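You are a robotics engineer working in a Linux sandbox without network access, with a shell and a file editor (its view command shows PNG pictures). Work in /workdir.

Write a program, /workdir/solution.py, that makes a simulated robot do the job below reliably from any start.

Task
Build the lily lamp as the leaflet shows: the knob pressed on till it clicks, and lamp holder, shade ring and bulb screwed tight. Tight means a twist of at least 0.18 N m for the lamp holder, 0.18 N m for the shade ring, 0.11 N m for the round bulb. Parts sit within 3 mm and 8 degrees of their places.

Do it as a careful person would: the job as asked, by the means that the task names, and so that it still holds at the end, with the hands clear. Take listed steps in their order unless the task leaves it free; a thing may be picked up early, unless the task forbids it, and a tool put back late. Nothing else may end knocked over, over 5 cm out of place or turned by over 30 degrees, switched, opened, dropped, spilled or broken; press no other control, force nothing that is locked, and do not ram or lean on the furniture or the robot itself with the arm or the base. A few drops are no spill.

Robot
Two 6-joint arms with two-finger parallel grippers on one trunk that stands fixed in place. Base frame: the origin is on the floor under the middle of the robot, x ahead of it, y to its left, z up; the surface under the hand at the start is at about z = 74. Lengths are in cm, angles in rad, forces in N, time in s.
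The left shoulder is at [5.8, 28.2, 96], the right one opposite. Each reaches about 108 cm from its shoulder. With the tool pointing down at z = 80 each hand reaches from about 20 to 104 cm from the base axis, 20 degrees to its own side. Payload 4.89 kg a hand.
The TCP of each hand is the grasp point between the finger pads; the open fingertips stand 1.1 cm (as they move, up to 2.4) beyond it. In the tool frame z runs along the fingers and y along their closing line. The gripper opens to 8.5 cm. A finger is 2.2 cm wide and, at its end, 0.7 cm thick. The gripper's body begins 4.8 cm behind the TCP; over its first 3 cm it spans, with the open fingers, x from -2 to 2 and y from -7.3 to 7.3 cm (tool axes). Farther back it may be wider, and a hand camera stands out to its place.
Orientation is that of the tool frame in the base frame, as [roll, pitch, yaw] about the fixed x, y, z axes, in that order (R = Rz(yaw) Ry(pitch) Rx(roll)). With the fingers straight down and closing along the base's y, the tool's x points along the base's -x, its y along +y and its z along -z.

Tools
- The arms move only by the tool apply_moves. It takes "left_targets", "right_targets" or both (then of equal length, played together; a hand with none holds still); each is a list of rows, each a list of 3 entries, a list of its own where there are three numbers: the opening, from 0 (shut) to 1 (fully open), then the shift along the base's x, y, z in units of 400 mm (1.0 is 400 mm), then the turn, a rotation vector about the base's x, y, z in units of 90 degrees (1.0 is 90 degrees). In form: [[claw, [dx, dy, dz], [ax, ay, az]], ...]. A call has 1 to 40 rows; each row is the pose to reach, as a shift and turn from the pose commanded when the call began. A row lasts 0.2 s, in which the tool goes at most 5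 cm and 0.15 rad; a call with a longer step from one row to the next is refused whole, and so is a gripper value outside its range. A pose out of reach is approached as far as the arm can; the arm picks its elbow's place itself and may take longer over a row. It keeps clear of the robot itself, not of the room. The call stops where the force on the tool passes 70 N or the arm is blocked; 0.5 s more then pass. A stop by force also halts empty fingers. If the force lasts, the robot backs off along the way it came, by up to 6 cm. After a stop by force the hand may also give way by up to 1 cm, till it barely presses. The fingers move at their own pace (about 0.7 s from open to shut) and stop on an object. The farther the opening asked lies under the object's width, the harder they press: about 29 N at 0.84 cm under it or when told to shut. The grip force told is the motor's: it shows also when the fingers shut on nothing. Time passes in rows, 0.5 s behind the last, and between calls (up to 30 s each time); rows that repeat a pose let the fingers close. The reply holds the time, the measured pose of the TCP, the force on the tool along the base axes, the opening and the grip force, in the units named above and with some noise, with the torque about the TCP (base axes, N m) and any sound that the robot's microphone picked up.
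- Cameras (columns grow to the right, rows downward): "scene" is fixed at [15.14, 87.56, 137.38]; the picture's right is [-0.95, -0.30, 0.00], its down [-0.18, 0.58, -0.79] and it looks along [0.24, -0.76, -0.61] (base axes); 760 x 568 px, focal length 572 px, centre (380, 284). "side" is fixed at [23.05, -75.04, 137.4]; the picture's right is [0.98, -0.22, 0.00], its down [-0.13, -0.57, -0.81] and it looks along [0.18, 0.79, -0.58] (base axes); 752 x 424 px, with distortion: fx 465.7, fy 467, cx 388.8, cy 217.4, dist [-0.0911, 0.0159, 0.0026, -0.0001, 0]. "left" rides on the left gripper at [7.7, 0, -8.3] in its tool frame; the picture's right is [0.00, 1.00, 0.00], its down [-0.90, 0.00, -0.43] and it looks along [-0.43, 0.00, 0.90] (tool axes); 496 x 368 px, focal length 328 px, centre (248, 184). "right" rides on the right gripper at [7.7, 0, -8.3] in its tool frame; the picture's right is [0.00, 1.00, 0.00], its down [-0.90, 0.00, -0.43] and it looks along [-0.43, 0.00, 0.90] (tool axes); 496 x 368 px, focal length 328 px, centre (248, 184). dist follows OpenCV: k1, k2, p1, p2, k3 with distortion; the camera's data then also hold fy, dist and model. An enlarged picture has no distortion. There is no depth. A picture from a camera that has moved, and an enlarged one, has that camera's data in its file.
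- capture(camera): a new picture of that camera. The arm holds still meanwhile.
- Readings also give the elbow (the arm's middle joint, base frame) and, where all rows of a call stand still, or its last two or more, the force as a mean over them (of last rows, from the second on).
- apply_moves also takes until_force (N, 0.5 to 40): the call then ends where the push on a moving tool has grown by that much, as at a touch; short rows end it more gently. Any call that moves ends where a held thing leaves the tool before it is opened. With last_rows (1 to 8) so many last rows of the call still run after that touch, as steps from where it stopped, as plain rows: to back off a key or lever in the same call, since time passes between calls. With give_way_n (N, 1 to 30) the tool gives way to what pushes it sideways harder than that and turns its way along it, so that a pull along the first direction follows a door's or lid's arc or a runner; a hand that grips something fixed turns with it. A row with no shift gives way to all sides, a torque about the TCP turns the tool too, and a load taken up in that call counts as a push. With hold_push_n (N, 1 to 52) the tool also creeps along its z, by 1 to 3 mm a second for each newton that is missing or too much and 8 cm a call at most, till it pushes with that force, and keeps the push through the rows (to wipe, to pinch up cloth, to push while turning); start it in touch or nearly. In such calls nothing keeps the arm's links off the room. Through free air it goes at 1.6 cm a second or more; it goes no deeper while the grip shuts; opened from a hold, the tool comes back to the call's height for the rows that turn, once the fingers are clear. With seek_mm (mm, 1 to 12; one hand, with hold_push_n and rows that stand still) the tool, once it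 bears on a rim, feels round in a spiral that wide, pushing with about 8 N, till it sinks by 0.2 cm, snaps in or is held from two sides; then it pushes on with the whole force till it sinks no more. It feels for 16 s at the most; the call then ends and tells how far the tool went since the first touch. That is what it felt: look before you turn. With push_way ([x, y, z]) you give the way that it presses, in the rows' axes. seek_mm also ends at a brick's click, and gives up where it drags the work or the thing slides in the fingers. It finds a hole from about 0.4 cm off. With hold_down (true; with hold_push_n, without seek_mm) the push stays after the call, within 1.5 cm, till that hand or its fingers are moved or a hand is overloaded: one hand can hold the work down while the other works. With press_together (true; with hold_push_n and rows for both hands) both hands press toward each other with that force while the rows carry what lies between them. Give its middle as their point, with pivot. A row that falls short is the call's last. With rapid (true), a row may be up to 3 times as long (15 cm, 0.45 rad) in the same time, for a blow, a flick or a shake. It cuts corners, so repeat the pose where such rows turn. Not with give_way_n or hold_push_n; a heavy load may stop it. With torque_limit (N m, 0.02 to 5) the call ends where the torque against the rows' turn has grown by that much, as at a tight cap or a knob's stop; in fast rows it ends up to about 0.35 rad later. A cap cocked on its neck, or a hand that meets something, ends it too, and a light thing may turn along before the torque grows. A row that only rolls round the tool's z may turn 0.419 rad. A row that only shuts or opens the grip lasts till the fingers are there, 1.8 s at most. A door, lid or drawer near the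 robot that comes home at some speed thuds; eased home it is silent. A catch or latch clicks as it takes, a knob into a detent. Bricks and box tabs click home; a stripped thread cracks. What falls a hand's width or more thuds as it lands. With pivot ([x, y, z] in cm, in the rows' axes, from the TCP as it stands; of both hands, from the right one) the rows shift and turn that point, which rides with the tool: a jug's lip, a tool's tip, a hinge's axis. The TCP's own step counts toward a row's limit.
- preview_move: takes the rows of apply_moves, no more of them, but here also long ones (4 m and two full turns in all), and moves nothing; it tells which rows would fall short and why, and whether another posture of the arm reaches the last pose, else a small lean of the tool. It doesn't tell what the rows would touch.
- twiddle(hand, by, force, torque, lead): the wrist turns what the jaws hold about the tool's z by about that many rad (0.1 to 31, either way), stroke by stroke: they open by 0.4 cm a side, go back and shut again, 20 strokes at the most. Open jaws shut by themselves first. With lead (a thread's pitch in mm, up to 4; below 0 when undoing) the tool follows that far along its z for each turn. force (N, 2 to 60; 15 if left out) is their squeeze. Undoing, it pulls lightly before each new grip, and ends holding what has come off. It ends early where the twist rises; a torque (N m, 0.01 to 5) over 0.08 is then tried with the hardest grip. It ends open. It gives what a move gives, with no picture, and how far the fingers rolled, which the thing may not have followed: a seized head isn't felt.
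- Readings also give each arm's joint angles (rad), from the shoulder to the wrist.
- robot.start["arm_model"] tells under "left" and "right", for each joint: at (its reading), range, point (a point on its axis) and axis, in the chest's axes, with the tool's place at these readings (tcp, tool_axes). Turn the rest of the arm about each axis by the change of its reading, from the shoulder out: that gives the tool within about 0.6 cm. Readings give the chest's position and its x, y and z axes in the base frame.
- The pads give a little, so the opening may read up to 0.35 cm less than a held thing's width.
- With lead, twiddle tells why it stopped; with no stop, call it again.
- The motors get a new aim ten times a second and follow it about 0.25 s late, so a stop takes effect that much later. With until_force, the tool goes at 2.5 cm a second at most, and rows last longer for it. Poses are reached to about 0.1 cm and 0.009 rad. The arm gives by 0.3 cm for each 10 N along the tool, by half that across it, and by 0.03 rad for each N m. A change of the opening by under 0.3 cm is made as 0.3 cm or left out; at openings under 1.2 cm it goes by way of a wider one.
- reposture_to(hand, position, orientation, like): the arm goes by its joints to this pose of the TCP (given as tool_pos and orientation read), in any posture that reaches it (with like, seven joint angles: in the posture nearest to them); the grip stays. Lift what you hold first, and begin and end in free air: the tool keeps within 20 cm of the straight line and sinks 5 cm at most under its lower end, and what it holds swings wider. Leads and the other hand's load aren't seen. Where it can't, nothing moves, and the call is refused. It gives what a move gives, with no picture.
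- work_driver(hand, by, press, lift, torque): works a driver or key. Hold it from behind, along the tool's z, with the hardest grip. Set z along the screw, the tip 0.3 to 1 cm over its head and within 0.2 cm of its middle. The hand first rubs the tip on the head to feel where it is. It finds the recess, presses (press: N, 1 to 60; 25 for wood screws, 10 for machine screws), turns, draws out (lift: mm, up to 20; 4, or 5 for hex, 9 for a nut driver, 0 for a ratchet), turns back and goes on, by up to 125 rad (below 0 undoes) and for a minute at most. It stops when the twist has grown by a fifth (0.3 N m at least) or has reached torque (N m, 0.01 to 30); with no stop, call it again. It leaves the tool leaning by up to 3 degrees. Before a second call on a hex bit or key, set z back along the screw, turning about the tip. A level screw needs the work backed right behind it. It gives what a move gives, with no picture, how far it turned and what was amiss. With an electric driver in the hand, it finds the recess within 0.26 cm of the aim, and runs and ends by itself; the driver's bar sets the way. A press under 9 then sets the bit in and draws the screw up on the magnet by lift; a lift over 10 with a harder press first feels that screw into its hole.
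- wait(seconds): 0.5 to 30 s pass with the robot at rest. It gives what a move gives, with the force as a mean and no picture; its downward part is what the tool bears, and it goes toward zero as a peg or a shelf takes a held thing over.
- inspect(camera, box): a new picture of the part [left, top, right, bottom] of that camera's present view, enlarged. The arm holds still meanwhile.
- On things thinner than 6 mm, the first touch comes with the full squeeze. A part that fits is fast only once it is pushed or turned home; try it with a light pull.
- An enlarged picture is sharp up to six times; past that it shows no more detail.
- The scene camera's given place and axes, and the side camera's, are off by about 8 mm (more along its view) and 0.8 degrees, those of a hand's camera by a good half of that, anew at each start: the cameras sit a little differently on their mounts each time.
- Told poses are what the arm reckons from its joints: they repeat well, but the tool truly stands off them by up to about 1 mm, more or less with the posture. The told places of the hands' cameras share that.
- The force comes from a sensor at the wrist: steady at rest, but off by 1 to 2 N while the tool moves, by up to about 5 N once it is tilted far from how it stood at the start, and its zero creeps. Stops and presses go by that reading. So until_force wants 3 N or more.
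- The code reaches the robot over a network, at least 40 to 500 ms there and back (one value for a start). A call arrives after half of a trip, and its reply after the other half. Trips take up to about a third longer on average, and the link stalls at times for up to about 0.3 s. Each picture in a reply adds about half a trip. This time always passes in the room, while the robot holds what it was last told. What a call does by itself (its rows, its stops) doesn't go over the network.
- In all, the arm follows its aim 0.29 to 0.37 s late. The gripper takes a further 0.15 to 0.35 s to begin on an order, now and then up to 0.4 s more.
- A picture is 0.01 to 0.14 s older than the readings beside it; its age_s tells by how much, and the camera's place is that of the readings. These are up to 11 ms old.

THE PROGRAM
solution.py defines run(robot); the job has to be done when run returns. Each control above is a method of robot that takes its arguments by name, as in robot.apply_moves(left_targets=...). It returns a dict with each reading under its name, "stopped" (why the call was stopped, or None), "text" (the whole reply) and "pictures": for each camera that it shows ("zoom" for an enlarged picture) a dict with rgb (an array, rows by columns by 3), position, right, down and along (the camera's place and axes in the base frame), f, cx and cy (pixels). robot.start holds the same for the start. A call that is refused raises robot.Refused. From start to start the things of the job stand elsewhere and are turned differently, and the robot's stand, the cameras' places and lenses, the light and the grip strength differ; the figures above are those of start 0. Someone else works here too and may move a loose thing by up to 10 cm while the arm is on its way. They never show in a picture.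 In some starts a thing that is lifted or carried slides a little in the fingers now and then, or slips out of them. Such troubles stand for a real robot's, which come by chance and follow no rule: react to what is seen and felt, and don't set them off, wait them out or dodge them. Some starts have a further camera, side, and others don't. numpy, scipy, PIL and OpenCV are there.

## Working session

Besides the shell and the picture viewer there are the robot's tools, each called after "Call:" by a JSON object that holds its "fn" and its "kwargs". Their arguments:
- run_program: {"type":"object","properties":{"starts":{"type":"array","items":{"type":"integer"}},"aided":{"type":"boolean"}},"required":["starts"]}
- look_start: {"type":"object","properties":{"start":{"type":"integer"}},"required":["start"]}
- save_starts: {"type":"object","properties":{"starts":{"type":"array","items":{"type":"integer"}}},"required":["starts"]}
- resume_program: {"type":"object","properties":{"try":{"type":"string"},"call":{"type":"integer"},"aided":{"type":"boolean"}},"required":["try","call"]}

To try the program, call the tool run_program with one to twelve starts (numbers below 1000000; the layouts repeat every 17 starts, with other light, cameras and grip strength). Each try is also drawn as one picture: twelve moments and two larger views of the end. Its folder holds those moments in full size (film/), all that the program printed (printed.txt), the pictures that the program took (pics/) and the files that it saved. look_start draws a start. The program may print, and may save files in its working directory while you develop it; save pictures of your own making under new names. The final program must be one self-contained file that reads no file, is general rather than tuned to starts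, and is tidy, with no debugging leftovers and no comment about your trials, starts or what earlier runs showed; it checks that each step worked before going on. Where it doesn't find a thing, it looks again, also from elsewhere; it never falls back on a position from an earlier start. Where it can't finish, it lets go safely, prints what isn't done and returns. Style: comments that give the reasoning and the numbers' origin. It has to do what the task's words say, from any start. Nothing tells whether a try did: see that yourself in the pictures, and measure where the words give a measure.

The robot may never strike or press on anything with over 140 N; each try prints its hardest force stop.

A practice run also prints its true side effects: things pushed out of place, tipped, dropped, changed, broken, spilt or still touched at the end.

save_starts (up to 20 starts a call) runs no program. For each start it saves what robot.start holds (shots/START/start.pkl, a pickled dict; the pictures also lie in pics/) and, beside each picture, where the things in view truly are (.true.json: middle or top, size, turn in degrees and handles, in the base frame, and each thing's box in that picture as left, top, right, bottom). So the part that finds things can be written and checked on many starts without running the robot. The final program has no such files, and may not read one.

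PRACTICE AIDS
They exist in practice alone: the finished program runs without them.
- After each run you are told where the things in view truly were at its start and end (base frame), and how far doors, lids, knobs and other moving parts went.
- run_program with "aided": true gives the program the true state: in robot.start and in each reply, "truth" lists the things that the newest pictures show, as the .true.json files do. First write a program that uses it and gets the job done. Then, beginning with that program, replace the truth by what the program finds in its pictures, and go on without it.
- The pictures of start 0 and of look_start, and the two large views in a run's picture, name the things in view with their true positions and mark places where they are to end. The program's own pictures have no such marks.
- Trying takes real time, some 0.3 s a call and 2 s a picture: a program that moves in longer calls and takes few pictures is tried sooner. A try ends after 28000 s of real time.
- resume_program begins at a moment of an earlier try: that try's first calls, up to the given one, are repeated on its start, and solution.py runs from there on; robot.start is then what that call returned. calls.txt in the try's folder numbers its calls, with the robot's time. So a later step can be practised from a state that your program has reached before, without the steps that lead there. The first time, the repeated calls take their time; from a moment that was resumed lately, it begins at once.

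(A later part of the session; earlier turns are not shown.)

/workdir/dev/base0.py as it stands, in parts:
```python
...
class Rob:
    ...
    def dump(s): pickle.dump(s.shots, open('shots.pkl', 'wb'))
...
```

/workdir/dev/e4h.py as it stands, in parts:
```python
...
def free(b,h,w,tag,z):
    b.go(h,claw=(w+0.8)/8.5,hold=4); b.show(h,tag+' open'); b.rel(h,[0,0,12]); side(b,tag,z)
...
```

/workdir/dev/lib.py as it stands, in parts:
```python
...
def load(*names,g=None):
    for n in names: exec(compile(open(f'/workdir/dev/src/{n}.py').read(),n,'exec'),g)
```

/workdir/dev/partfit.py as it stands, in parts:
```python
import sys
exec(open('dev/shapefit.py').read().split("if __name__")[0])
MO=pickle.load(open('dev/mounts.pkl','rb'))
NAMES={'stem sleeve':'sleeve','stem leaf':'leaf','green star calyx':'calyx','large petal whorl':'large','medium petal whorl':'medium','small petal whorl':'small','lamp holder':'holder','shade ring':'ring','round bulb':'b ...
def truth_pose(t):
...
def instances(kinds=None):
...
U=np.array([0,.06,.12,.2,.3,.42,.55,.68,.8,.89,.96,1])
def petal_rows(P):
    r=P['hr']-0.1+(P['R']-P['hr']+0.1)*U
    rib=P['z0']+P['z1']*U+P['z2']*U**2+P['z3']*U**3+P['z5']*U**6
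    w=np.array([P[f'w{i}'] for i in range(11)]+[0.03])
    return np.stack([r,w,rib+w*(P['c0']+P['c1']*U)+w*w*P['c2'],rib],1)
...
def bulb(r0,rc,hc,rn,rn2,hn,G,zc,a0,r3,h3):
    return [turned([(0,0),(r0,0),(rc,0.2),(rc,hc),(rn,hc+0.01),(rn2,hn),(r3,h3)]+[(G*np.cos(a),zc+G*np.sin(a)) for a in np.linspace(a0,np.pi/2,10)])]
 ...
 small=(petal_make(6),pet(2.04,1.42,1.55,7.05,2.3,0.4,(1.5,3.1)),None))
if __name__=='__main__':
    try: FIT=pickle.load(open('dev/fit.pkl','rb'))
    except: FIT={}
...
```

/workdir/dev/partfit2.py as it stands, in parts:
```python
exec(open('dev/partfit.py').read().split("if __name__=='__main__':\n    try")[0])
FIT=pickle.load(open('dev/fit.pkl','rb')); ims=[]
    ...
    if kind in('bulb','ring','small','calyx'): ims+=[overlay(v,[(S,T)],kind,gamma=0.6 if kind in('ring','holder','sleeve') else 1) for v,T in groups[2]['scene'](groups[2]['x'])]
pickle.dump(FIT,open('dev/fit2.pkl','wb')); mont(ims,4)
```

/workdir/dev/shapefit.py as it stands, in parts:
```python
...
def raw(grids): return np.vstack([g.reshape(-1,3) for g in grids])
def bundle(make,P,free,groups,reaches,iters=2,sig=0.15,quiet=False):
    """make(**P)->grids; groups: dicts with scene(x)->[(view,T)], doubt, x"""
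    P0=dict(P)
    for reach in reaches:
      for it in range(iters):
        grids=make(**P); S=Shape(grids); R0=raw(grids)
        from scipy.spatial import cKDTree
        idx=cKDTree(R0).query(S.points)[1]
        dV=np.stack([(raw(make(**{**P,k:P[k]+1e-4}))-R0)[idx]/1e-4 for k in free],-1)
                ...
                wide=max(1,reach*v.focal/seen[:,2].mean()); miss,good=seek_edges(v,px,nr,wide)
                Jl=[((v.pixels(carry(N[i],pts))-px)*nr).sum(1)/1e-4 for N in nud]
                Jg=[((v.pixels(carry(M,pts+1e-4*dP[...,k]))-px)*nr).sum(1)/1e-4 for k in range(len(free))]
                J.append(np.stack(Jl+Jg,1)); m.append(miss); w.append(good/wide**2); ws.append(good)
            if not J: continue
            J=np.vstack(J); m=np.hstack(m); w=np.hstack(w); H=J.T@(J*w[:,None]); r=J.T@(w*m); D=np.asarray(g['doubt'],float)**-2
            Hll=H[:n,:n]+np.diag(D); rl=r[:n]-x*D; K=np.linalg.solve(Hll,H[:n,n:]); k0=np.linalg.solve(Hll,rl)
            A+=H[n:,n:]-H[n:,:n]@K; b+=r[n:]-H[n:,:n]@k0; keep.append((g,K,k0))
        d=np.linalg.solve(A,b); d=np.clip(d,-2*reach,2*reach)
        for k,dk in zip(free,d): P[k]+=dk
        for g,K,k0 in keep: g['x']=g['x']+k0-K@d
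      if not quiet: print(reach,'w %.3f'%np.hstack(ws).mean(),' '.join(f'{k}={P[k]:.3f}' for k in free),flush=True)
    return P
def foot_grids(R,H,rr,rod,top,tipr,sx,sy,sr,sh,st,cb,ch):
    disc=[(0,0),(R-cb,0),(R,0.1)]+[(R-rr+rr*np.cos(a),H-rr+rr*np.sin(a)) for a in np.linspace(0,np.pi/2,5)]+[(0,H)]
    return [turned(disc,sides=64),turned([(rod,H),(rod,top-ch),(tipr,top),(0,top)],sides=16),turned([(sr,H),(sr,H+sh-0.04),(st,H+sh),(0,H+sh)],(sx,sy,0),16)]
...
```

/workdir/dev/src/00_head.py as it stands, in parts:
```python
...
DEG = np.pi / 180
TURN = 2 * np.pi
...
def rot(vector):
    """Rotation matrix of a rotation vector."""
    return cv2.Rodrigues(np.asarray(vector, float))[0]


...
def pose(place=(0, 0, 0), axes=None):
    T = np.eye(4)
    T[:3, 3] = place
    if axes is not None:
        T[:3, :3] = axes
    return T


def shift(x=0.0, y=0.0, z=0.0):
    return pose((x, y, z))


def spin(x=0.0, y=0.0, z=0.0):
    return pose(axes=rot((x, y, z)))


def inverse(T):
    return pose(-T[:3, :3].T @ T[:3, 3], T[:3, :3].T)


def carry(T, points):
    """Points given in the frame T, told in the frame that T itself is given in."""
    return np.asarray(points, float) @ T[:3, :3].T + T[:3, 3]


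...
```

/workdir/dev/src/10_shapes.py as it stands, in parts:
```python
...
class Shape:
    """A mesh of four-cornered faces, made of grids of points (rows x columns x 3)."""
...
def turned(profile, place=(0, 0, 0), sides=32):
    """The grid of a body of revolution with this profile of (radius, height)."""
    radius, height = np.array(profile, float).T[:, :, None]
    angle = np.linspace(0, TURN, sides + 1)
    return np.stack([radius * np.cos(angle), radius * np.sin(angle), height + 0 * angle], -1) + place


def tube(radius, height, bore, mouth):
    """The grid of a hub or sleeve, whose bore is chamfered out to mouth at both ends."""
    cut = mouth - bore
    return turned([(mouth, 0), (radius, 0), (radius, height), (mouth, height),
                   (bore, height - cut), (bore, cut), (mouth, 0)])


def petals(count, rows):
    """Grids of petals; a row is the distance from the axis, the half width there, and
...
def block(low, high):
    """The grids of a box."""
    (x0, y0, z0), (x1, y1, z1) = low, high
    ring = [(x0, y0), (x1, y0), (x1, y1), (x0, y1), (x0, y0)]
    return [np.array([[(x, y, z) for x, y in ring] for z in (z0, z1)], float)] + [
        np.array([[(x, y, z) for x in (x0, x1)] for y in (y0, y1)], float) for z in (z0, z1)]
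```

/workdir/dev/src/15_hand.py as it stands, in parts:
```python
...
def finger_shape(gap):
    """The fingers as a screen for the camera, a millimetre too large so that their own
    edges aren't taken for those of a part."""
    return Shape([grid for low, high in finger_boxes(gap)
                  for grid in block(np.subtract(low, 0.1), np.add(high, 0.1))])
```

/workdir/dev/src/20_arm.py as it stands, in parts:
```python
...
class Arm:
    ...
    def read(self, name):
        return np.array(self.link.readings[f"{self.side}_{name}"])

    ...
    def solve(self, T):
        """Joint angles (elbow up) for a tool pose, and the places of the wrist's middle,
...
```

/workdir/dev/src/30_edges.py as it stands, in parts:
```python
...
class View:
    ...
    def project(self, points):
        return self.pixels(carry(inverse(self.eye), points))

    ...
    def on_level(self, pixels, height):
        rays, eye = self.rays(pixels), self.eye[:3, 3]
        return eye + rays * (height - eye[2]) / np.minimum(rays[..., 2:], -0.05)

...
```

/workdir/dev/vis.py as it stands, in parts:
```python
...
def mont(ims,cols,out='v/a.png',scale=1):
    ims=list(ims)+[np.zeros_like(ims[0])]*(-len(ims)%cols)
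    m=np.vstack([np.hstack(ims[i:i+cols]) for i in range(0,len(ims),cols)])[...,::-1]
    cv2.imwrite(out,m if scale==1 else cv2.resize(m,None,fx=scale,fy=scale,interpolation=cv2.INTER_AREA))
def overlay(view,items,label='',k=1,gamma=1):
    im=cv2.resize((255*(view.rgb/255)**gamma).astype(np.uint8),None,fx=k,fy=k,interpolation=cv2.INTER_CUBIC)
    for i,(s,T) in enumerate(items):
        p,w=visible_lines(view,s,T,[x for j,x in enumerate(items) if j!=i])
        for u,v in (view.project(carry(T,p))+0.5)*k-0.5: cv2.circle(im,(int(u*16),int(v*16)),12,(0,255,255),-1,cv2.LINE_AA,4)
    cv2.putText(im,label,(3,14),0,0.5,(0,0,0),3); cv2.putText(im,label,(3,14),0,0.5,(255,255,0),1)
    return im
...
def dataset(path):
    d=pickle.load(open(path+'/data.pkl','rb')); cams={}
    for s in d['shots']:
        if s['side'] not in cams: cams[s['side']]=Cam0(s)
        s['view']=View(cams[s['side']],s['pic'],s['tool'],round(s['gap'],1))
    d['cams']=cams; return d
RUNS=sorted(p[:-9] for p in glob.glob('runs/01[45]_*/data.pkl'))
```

```bash
cd /workdir && export OMP_NUM_THREADS=1 && cat > dev/partfit3.py <<'E'
exec(open('dev/partfit.py').read().split("if __name__=='__main__':\n    try")[0])
import inspect
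src=open('dev/shapefit.py').read(); src=src[src.index('def bundle'):src.index('def foot_grids')]
src=src.replace("d=np.clip(d,-2*reach,2*reach)","d=d*min(1,4*reach/np.abs(d).max())").replace("        d=np.linalg.solve(A,b)","        L2=smooth(free); pv=np.array([P[k] for k in free]); A+=L2.T@L2; b-=L2.T@L2@pv\n        d=np.linalg.solve(A,b)")
exec(src)
def smooth(free):
    rows=[]
    for name,s in (('m',0.012),('c',0.02),('w',0.25)):
        for i in range(1,10):
            ks=[f'{name}{j}' for j in range(i-1,i+3)]
            if all(k in free for k in ks):
                u=U[i-1:i+3]; r=np.zeros(len(free))
                for a,k in enumerate(ks): r[free.index(k)]=1e-3*6/np.prod([u[a]-u[b] for b in range(4) if b!=a])/s
                rows.append(r)
    return np.array(rows) if rows else np.zeros((1,len(free)))
def rows_of(P):
    r=P['hr']-0.1+(P['R']-P['hr']+0.1)*U
    w=np.array([P[f'w{i}'] for i in range(11)]+[0.03]); rim=np.array([P[f'm{i}'] for i in range(12)]); rib=np.array([P[f'c{i}'] for i in range(11)]+[rim[-1]])
    return np.stack([r,w,rim,rib],1)
F1=pickle.load(open('dev/fit.pkl','rb')); F2=pickle.load(open('dev/fit2.pkl','rb')); ims=[]; OUT={}
ALL=instances(sys.argv[1:])
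for kind in sys.argv[1:]:
    n=dict(leaf=1,calyx=5).get(kind,6); Q=F1[kind] if n<6 else F2[kind]; R0=petal_rows(Q)
    P=dict(hr=Q['hr'],hh=Q['hh'],bore=Q['bore'],mouth=Q['mouth'],R=Q['R'])
    for i,(r,w,m,c) in enumerate(R0):
        if kind=='calyx': m=max(m,0.5) if i>5 else m
        P[f'm{i}']=m
        if i<11: P[f'w{i}']=w; P[f'c{i}']=c
    def make(**P):
        g=petals(n,rows_of(P)); return [tube(P['hr'],P['hh'],P['bore'],P['mouth'])]+[h for x in g for h in (x[:,:3],x[:,2:]+[0,0,1e-3])]
    groups=[]
    for I in [I for I in ALL if I['kind']==kind and I['t']['tilt']==0][:12]:
        T0=I['T']; T0[2,3]=74.9 if T0[2,3]>74.5 else 74.0
        groups.append(dict(scene=lambda x,I=I,T0=T0:[(v,shift(*x[:3])@T0@spin(*x[3:])) for v in I['views']],doubt=[.1,.1,.01,1e-4,1e-4,.01],x=np.zeros(6),I=I))
    print(kind,len(groups))
    bundle(make,P,[k for k in P if k not in('hr','hh','bore','mouth')],groups,[0.12,0.08,0.06,0.04,0.04,0.03],quiet=True,sig=0.1)
    bundle(make,P,list(P),groups,[0.025],quiet=True,sig=0.1); print({k:round(P[k],3) for k in ('hr','hh','bore','mouth')})
    print(np.round(rows_of(P),2).tolist()); S=Shape(make(**P)); pickle.dump(P,open(f'dev/fit3_{kind}.pkl','wb'))
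    ims+=[overlay(v,[(S,T)],kind) for v,T in groups[2]['scene'](groups[2]['x'])]
mont(ims,2,f'v/{sys.argv[1]}.png')
E
(time python dev/partfit3.py leaf calyx large) > /tmp/a.txt 2>&1 & (time python dev/partfit3.py medium small) > /tmp/b.txt 2>&1; wait; cat /tmp/a.txt /tmp/b.txt
```

```text
leaf 12
{'hr': np.float64(1.181), 'hh': np.float64(1.146), 'bore': np.float64(0.516), 'mouth': np.float64(0.633)}
[[1.08, 0.42, 0.26, 0.54], [1.57, 0.39, 0.47, 0.7], [2.06, 0.57, 0.68, 0.86], [2.71, 1.04, 0.99, 1.06], [3.53, 1.61, 1.38, 1.32], [4.51, 2.08, 1.85, 1.62], [5.57, 2.26, 2.26, 1.9], [6.64, 2.06, 2.48, 2.09], [7.62, 1.58, 2.5, 2.17], [8.35, 1.03, 2.43, 2.17], [8.92, 0.47, 2.32, 2.13], [9.25, 0.03, 2.23, 2.23]]
calyx 8
{'hr': np.float64(1.292), 'hh': np.float64(1.143), 'bore': np.float64(0.529), 'mouth': np.float64(0.634)}
[[1.19, 0.41, 0.12, 0.32], [1.44, 0.39, 0.15, 0.34], [1.69, 0.48, 0.19, 0.37], [2.03, 0.7, 0.24, 0.39], [2.45, 0.96, 0.3, 0.42], [2.95, 1.19, 0.38, 0.45], [3.49, 1.26, 0.44, 0.49], [4.04, 1.15, 0.49, 0.58], [4.54, 0.89, 0.52, 0.63], [4.92, 0.59, 0.55, 0.57], [5.21, 0.26, 0.56, 0.46], [5.38, 0.03, 0.57, 0.57]]
large 10
{'hr': np.float64(2.049), 'hh': np.float64(1.126), 'bore': np.float64(1.427), 'mouth': np.float64(1.431)}
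[[1.95, 0.56, 0.21, 0.31], [2.44, 0.52, 0.26, 0.31], [2.94, 0.73, 0.34, 0.34], [3.6, 1.35, 0.52, 0.39], [4.43, 2.21, 0.84, 0.52], [5.42, 2.93, 1.32, 0.76], [6.49, 3.2, 1.85, 1.16], [7.56, 2.99, 2.33, 1.7], [8.55, 2.4, 2.77, 2.25], [9.3, 1.65, 3.11, 2.65], [9.88, 0.78, 3.4, 2.95], [10.21, 0.03, 3.56, 3.56]]

real	0m30.685s
user	0m29.158s
sys	0m0.887s
medium 9
{'hr': np.float64(2.052), 'hh': np.float64(1.055), 'bore': np.float64(1.461), 'mouth': np.float64(1.467)}
[[1.95, 0.59, 0.25, 0.24], [2.35, 0.54, 0.25, 0.25], [2.75, 0.65, 0.29, 0.26], [3.29, 1.08, 0.41, 0.31], [3.96, 1.74, 0.68, 0.41], [4.76, 2.39, 1.14, 0.63], [5.63, 2.78, 1.75, 1.02], [6.5, 2.75, 2.39, 1.6], [7.3, 2.3, 3.01, 2.36], [7.9, 1.65, 3.53, 3.11], [8.37, 0.83, 3.96, 3.8], [8.64, 0.03, 4.23, 4.23]]
small 9
{'hr': np.float64(2.055), 'hh': np.float64(1.085), 'bore': np.float64(1.456), 'mouth': np.float64(1.461)}
[[1.95, 0.59, 0.3, 0.23], [2.26, 0.54, 0.28, 0.24], [2.57, 0.59, 0.29, 0.25], [2.98, 0.79, 0.35, 0.28], [3.49, 1.24, 0.49, 0.33], [4.11, 1.77, 0.79, 0.45], [4.78, 2.2, 1.33, 0.7], [5.45, 2.43, 2.08, 1.2], [6.06, 2.23, 2.89, 1.99], [6.52, 1.7, 3.58, 2.87], [6.88, 0.94, 4.17, 3.72], [7.09, 0.03, 4.52, 4.52]]

real	0m34.745s
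user	0m33.150s
sys	0m0.796s
```

```bash
cd /workdir && export OMP_NUM_THREADS=1 && python - <<'E'
import pickle,numpy as np
U=np.array([0,.06,.12,.2,.3,.42,.55,.68,.8,.89,.96,1])
E
cat > dev/src/12_parts.py <<'E'

# --------------------------------------------------------------------------- parts

class Kind:
    """What is known of a kind of part. Its frame has the origin in the middle of its
    underside, z along its axis and x along a petal."""

    def __init__(self, name, grids, paints, period=0.0, reversible=False):
        self.name, self.shape, self.paints = name, Shape(grids), paints
        self.period = period            # the turn after which it looks the same; 0 if it is round
        self.reversible = reversible    # the same either way up
        self.radius, self.height = np.hypot(grids[0][..., 0], grids[0][..., 1]).max(), grids[0][..., 2].max()


class Thing:
    """A part and where it is."""

    def __init__(self, kind, T):
        self.kind, self.pose = kind, T

    @property
    def middle(self):
        return carry(self.pose, self.kind.shape.middle)

    @property
    def model(self):
        return self.kind.shape, self.pose

    def cloud(self, spacing=0.3):
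        return carry(self.pose, self.kind.shape.cloud(spacing))


# All sizes were fitted to close pictures of the parts, to about 0.2 mm for the round bodies.
FOOT_TOP, ROD_TOP, ROD_RADIUS = 2.2, 14.97, 0.485
SHAFT, SHAFT_LENGTH = np.array([3.4, -2.6, FOOT_TOP]), 1.0
GLOBE_HEIGHT, GLOBE_RADIUS = 4.5, 2.055
WHORL_HUB = tube(2.05, 1.17, 1.40, 1.50)

FOOT = Kind("lamp foot", [
    turned([(0, 0), (6.28, 0), (6.38, 0.1)] + [(6.03 + 0.35 * np.cos(a), FOOT_TOP - 0.35 + 0.35 * np.sin(a))
                                               for a in np.linspace(0, np.pi / 2, 5)] + [(0, FOOT_TOP)], sides=64),
    turned([(ROD_RADIUS, FOOT_TOP), (ROD_RADIUS, ROD_TOP - 0.1), (0.41, ROD_TOP), (0, ROD_TOP)], sides=16),
    turned([(0.265, 0), (0.265, SHAFT_LENGTH - 0.04), (0.25, SHAFT_LENGTH), (0, SHAFT_LENGTH)], SHAFT, 16)],
    ["olive"], TURN)
KNOB = Kind("knob", [turned([(0, 1), (0.28, 1), (0.28, 0.1), (0.4, 0), (1.0, 0), (1.11, 0.1), (1.11, 1.02),
                             (1.055, 1.04), (1.045, 1.495), (1.005, 1.59), (0, 1.59)])], ["brass", "glint"])
SLEEVE = Kind("sleeve", [tube(1.09, 2.78, 0.533, 0.634)], ["dark green"], reversible=True)
LEAF = Kind("leaf", [tube(1.185, 1.16, 0.52, 0.633)] + petals(1, [
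    (1.08, 0.42, 0.26, 0.54), (1.57, 0.39, 0.47, 0.70), (2.06, 0.57, 0.68, 0.86), (2.71, 1.04, 0.99, 1.06),
    (3.53, 1.61, 1.38, 1.32), (4.51, 2.08, 1.85, 1.62), (5.57, 2.26, 2.26, 1.90), (6.64, 2.06, 2.48, 2.09),
    (7.62, 1.58, 2.50, 2.17), (8.35, 1.03, 2.43, 2.17), (8.92, 0.47, 2.32, 2.15), (9.25, 0.03, 2.23, 2.23)]),
    ["green", "dark green"], TURN)
CALYX = Kind("calyx", [tube(1.29, 1.16, 0.53, 0.635)] + petals(5, [
    (1.19, 0.41, 0.12, 0.32), (1.44, 0.39, 0.15, 0.34), (1.69, 0.48, 0.19, 0.37), (2.03, 0.70, 0.24, 0.39),
    (2.45, 0.96, 0.30, 0.42), (2.95, 1.19, 0.38, 0.45), (3.49, 1.26, 0.44, 0.49), (4.04, 1.15, 0.49, 0.55),
    (4.54, 0.89, 0.52, 0.57), (4.92, 0.59, 0.55, 0.57), (5.21, 0.26, 0.56, 0.57), (5.38, 0.03, 0.57, 0.57)]),
    ["green", "dark green"], TURN / 5)
HOLDER = Kind("lamp holder", [turned([(0, 1), (0.45, 1), (0.45, 0.12), (0.57, 0), (2.09, 0), (2.09, 0.55),
                                      (1.36, 0.55), (1.36, 4.84), (1.30, 4.92), (0.82, 4.92), (0.72, 4.8),
                                      (0.72, 3.5), (0, 3.5)])], ["black"])
LARGE = Kind("large whorl", [WHORL_HUB] + petals(6, [
    (1.95, 0.56, 0.21, 0.31), (2.44, 0.52, 0.26, 0.31), (2.94, 0.73, 0.34, 0.34), (3.60, 1.35, 0.52, 0.39),
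    (4.43, 2.21, 0.84, 0.52), (5.42, 2.93, 1.32, 0.76), (6.49, 3.20, 1.85, 1.16), (7.56, 2.99, 2.33, 1.70),
    (8.55, 2.40, 2.77, 2.25), (9.30, 1.65, 3.11, 2.75), (9.88, 0.78, 3.40, 3.25), (10.21, 0.03, 3.60, 3.60)]),
    ["deep pink"], TURN / 6)
MEDIUM = Kind("medium whorl", [WHORL_HUB] + petals(6, [
    (1.95, 0.59, 0.25, 0.24), (2.35, 0.54, 0.25, 0.25), (2.75, 0.65, 0.29, 0.26), (3.29, 1.08, 0.41, 0.31),
    (3.96, 1.74, 0.68, 0.41), (4.76, 2.39, 1.14, 0.63), (5.63, 2.78, 1.75, 1.02), (6.50, 2.75, 2.39, 1.60),
    (7.30, 2.30, 3.01, 2.36), (7.90, 1.65, 3.53, 3.11), (8.37, 0.83, 3.96, 3.80), (8.64, 0.03, 4.25, 4.25)]),
    ["pale pink"], TURN / 6)
SMALL = Kind("small whorl", [WHORL_HUB] + petals(6, [
    (1.95, 0.59, 0.30, 0.23), (2.26, 0.54, 0.28, 0.24), (2.57, 0.59, 0.29, 0.25), (2.98, 0.79, 0.35, 0.28),
    (3.49, 1.24, 0.49, 0.33), (4.11, 1.77, 0.79, 0.45), (4.78, 2.20, 1.33, 0.70), (5.45, 2.43, 2.08, 1.20),
    (6.06, 2.23, 2.89, 1.99), (6.52, 1.70, 3.58, 2.87), (6.88, 0.94, 4.17, 3.72), (7.09, 0.03, 4.55, 4.55)]),
    ["white"], TURN / 6)
RING = Kind("shade ring", [tube(2.08, 1.185, 1.417, 1.52)], ["black"], reversible=True)
BULB = Kind("bulb", [turned([(0, 0), (0.53, 0), (0.668, 0.2), (0.668, 1.133), (0.852, 1.14), (0.986, 2.324),
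                             (1.359, 2.85)] + [(GLOBE_RADIUS * np.cos(a), GLOBE_HEIGHT + GLOBE_RADIUS * np.sin(a))
                                               for a in np.linspace(-0.5, np.pi / 2, 10)])], ["cream"])

# The wooden board under the parts, with two pegs and a stand for the bulb. Its frame has
# the origin in the middle of its top. The heights were found by touch.
TABLE_LEVEL, BOARD_LEVEL = 74.0, 74.9
BOARD_HALF = np.array([17.5, 43.0])
BOARD = Shape(block((*-BOARD_HALF, TABLE_LEVEL - BOARD_LEVEL), (*BOARD_HALF, 0)))
STAND = Kind("bulb stand", [tube(1.6, 1.5, 0.75, 0.76)], ["wood"])
PEG = Kind("peg", [turned([(0.45, 0), (0.45, 1.5), (0, 1.5)], sides=12)], ["wood"])
FIXTURES = [(STAND, shift(-12.5, -25)), (PEG, shift(-13.5, 28.5)), (PEG, shift(-13.5, 40.5))]
E
cat > dev/off.py <<'E'
# offline: load modules + datasets
import glob,sys
for f in sorted(glob.glob('dev/src/*.py')): exec(compile(open(f).read(),f,'exec'))
exec(open('dev/vis.py').read())
MO=pickle.load(open('dev/mounts.pkl','rb'))
KN={'stem sleeve':SLEEVE,'stem leaf':LEAF,'green star calyx':CALYX,'large petal whorl':LARGE,'medium petal whorl':MEDIUM,'small petal whorl':SMALL,'lamp holder':HOLDER,'shade ring':RING,'round bulb':BULB,'dimmer knob':KNOB,'lamp foot':FOOT}
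def truth_thing(t):
    k=KN[t['name']]; c=np.array(t['centre'],float); y=t['yaw']*DEG; h=t['size'][2]
    if k is BULB: R=rot((0,0,y))@rot((0,-t['tilt']*DEG,0))
    elif k is SLEEVE and t['tilt']>80: R=rot((0,0,y))@rot((np.pi/2,0,0))
    else: R=rot((0,0,y))
    th=Thing(k,pose(c-R@[{LEAF:4.05,CALYX:0.52}.get(k,0),0,h/2],R)); th.t=t; return th
def load(r,cal=True):
    d=dataset(r)
    if cal:
        for side,c in d['cams'].items(): c.mount=MO[r,side]
    d['things']=[truth_thing(t) for t in d['truth'] if t['name'] in KN]
    return d
E
cat > /tmp/c1.py <<'E'
exec(open('dev/off.py').read())
def mask(v,S,T):
    m=np.zeros(v.rgb.shape[:2],np.uint8)
    for t in v.project(carry(T,S.triangles)): cv2.fillConvexPoly(m,np.round(t).astype(np.int32),1)
    return m
rows={}
for r in RUNS:
    d=load(r); F=[t for t in d['things'] if t.kind is FOOT][0]; B=shift(F.pose[0,3]-3+(4.8 if abs(F.t['yaw']+90)>20 else 0),F.pose[1,3],74.9)
    for side in d['cams']:
        ref=[];S=[]
        for s in d['shots']:
            if s['side']!=side or not s['tag'].startswith(('survey','close','far')): continue
            v=s['view']; H,W=v.rgb.shape[:2]; g=np.dstack(np.meshgrid(np.arange(W),np.arange(H)))
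            P=np.abs(carry(inverse(B),v.on_level(g,74.9))[...,:2])-BOARD_HALF
            fm=cv2.dilate(mask(v,finger_shape(8.5),v.tool),np.ones((9,9)))>0
            ms=[(t,mask(v,*t.model)) for t in d['things']]; allm=cv2.dilate(sum(m for t,m in ms),np.ones((5,5)))>0
            wood=(P.max(-1)<-1.5)&~fm&~allm; tab=(P.max(-1)>1.5)&(P.max(-1)<3)&~fm&~allm&(carry(inverse(B),v.on_level(g,74.9))[...,0]<10)
            if wood.sum()<3000: continue
            w=np.median(v.tones[wood],0); ref.append(w)
            rows.setdefault('wood',[]).append(v.tones[wood][::200]-w)
            if tab.sum()>100: rows.setdefault('table',[]).append(v.tones[tab][::50]-w)
            for t,m in ms:
                if t.t['tilt'] and t.kind is not BULB: continue
                if t.kind is BULB: m=mask(v,Shape([turned([(2*np.cos(a),4.5+2*np.sin(a)) for a in np.linspace(-1.5,1.5,6)],sides=8)]),t.pose)
                m=(cv2.erode(m,np.ones((5,5)))>0)&~fm
                if m.sum()>20: x=v.tones[m]-w; rows.setdefault(t.kind.name,[]).append(x[::max(1,len(x)//60)])
        ref=np.array(ref); print(r,side,len(ref),ref.mean(0),ref.std(0))
pickle.dump(rows,open('/tmp/rows.pkl','wb'))
im=np.zeros((800,1600,3),np.uint8)+255; rng=np.random.default_rng(0)
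cols=[(200,150,50),(120,120,120),(80,110,40),(0,60,0),(0,220,0),(0,160,120),(255,0,100),(255,150,220),(100,180,255),(0,0,0),(90,0,140),(220,220,0),(255,100,0)]
order=['wood','table','lamp foot','sleeve','leaf','calyx','large whorl','medium whorl','small whorl','lamp holder','shade ring','bulb','knob']
for k,c in zip(order,cols):
    x=np.vstack(rows[k]); print(k,len(x),np.percentile(x,[3,16,50,84,97],axis=0).T.round(2).tolist())
    for p in x[rng.permutation(len(x))[:1500]]:
        cv2.circle(im,(int(550+p[1]*200),int(400-p[2]*250)),1,c,-1); cv2.circle(im,(int(1400+p[0]*250),int(400-p[2]*250)),1,c,-1)
    cv2.putText(im,k,(5,20+20*order.index(k)),0,.6,c,2)
mont([im],1)
E
python /tmp/c1.py
```

```text
runs/014_start18 left 18 [5.011 0.282 0.377] [0.082 0.016 0.006]
runs/014_start18 right 11 [4.916 0.287 0.377] [0.139 0.01  0.005]
runs/014_start20 left 17 [5.034 0.181 0.333] [0.08  0.014 0.008]
runs/014_start20 right 15 [5.073 0.249 0.374] [0.093 0.009 0.007]
runs/014_start28 left 15 [5.049 0.233 0.375] [0.081 0.015 0.005]
runs/014_start28 right 13 [5.095 0.226 0.364] [0.097 0.007 0.007]
runs/015_start17 left 17 [5.137 0.325 0.426] [0.062 0.016 0.007]
runs/015_start17 right 13 [5.137 0.327 0.42 ] [0.093 0.009 0.006]
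runs/015_start22 left 16 [4.97  0.321 0.408] [0.069 0.015 0.006]
runs/015_start22 right 15 [4.866 0.304 0.384] [0.131 0.011 0.008]
runs/015_start25 left 22 [5.    0.291 0.404] [0.094 0.014 0.009]
runs/015_start25 right 11 [4.959 0.282 0.391] [0.068 0.01  0.005]
runs/015_start29 left 20 [4.99  0.205 0.366] [0.075 0.015 0.008]
runs/015_start29 right 11 [5.104 0.275 0.395] [0.108 0.011 0.006]
runs/015_start31 left 16 [5.087 0.258 0.354] [0.07  0.018 0.007]
runs/015_start31 right 16 [4.98  0.603 0.538] [0.13  0.01  0.009]
runs/015_start33 left 18 [5.162 0.236 0.34 ] [0.056 0.014 0.007]
runs/015_start33 right 15 [5.087 0.131 0.308] [0.111 0.012 0.007]
runs/015_start35 left 20 [4.987 0.276 0.35 ] [0.084 0.015 0.007]
runs/015_start35 right 11 [4.99  0.245 0.319] [0.188 0.007 0.007]
wood 137342 [[-0.32, -0.11, 0.0, 0.06, 0.12], [-0.03, -0.01, -0.0, 0.02, 0.05], [-0.03, -0.01, -0.0, 0.01, 0.03]]
table 38804 [[-0.24, 0.01, 0.13, 0.22, 0.36], [-0.28, -0.26, -0.24, -0.23, -0.22], [-0.37, -0.36, -0.35, -0.34, -0.33]]
lamp foot 6688 [[-1.13, -0.92, -0.5, -0.29, -0.1], [-0.47, -0.44, -0.38, -0.21, -0.09], [-0.17, -0.07, 0.08, 0.18, 0.23]]
sleeve 14164 [[-1.97, -1.61, -1.25, -0.85, -0.75], [-1.15, -1.02, -0.88, -0.65, -0.36], [-0.02, 0.11, 0.19, 0.29, 0.37]]
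leaf 6351 [[-1.28, -0.79, -0.64, -0.53, -0.41], [-3.13, -2.63, -2.2, -1.1, -0.66], [0.08, 0.26, 0.45, 0.49, 0.52]]
calyx 6616 [[-1.19, -0.81, -0.71, -0.6, -0.5], [-3.41, -3.07, -2.44, -1.29, -0.97], [0.15, 0.38, 0.49, 0.53, 0.56]]
large whorl 4353 [[-0.31, -0.19, -0.11, -0.05, -0.01], [0.71, 0.79, 0.84, 0.89, 0.95], [-0.75, -0.74, -0.72, -0.7, -0.64]]
medium whorl 5100 [[-0.15, 0.08, 0.19, 0.25, 0.3], [0.02, 0.14, 0.19, 0.23, 0.28], [-0.49, -0.48, -0.47, -0.46, -0.41]]
small whorl 3548 [[-0.27, 0.05, 0.22, 0.33, 0.4], [-0.25, -0.21, -0.19, -0.18, -0.04], [-0.34, -0.33, -0.32, -0.3, -0.16]]
lamp holder 5893 [[-1.95, -1.45, -1.16, -0.81, -0.6], [-0.27, -0.24, -0.2, -0.09, -0.01], [-0.41, -0.38, -0.34, -0.21, -0.06]]
shade ring 4370 [[-1.67, -1.31, -0.93, -0.67, -0.48], [-0.26, -0.24, -0.19, -0.05, 0.02], [-0.4, -0.38, -0.33, -0.16, -0.04]]
bulb 5149 [[-0.63, -0.22, 0.11, 0.29, 0.38], [-0.23, -0.17, -0.14, -0.03, 0.02], [-0.27, -0.12, -0.08, -0.01, 0.03]]
knob 4527 [[-1.0, -0.74, -0.39, -0.04, 0.28], [-0.19, 0.08, 0.12, 0.26, 0.35], [0.11, 0.57, 0.7, 0.77, 1.01]]
```

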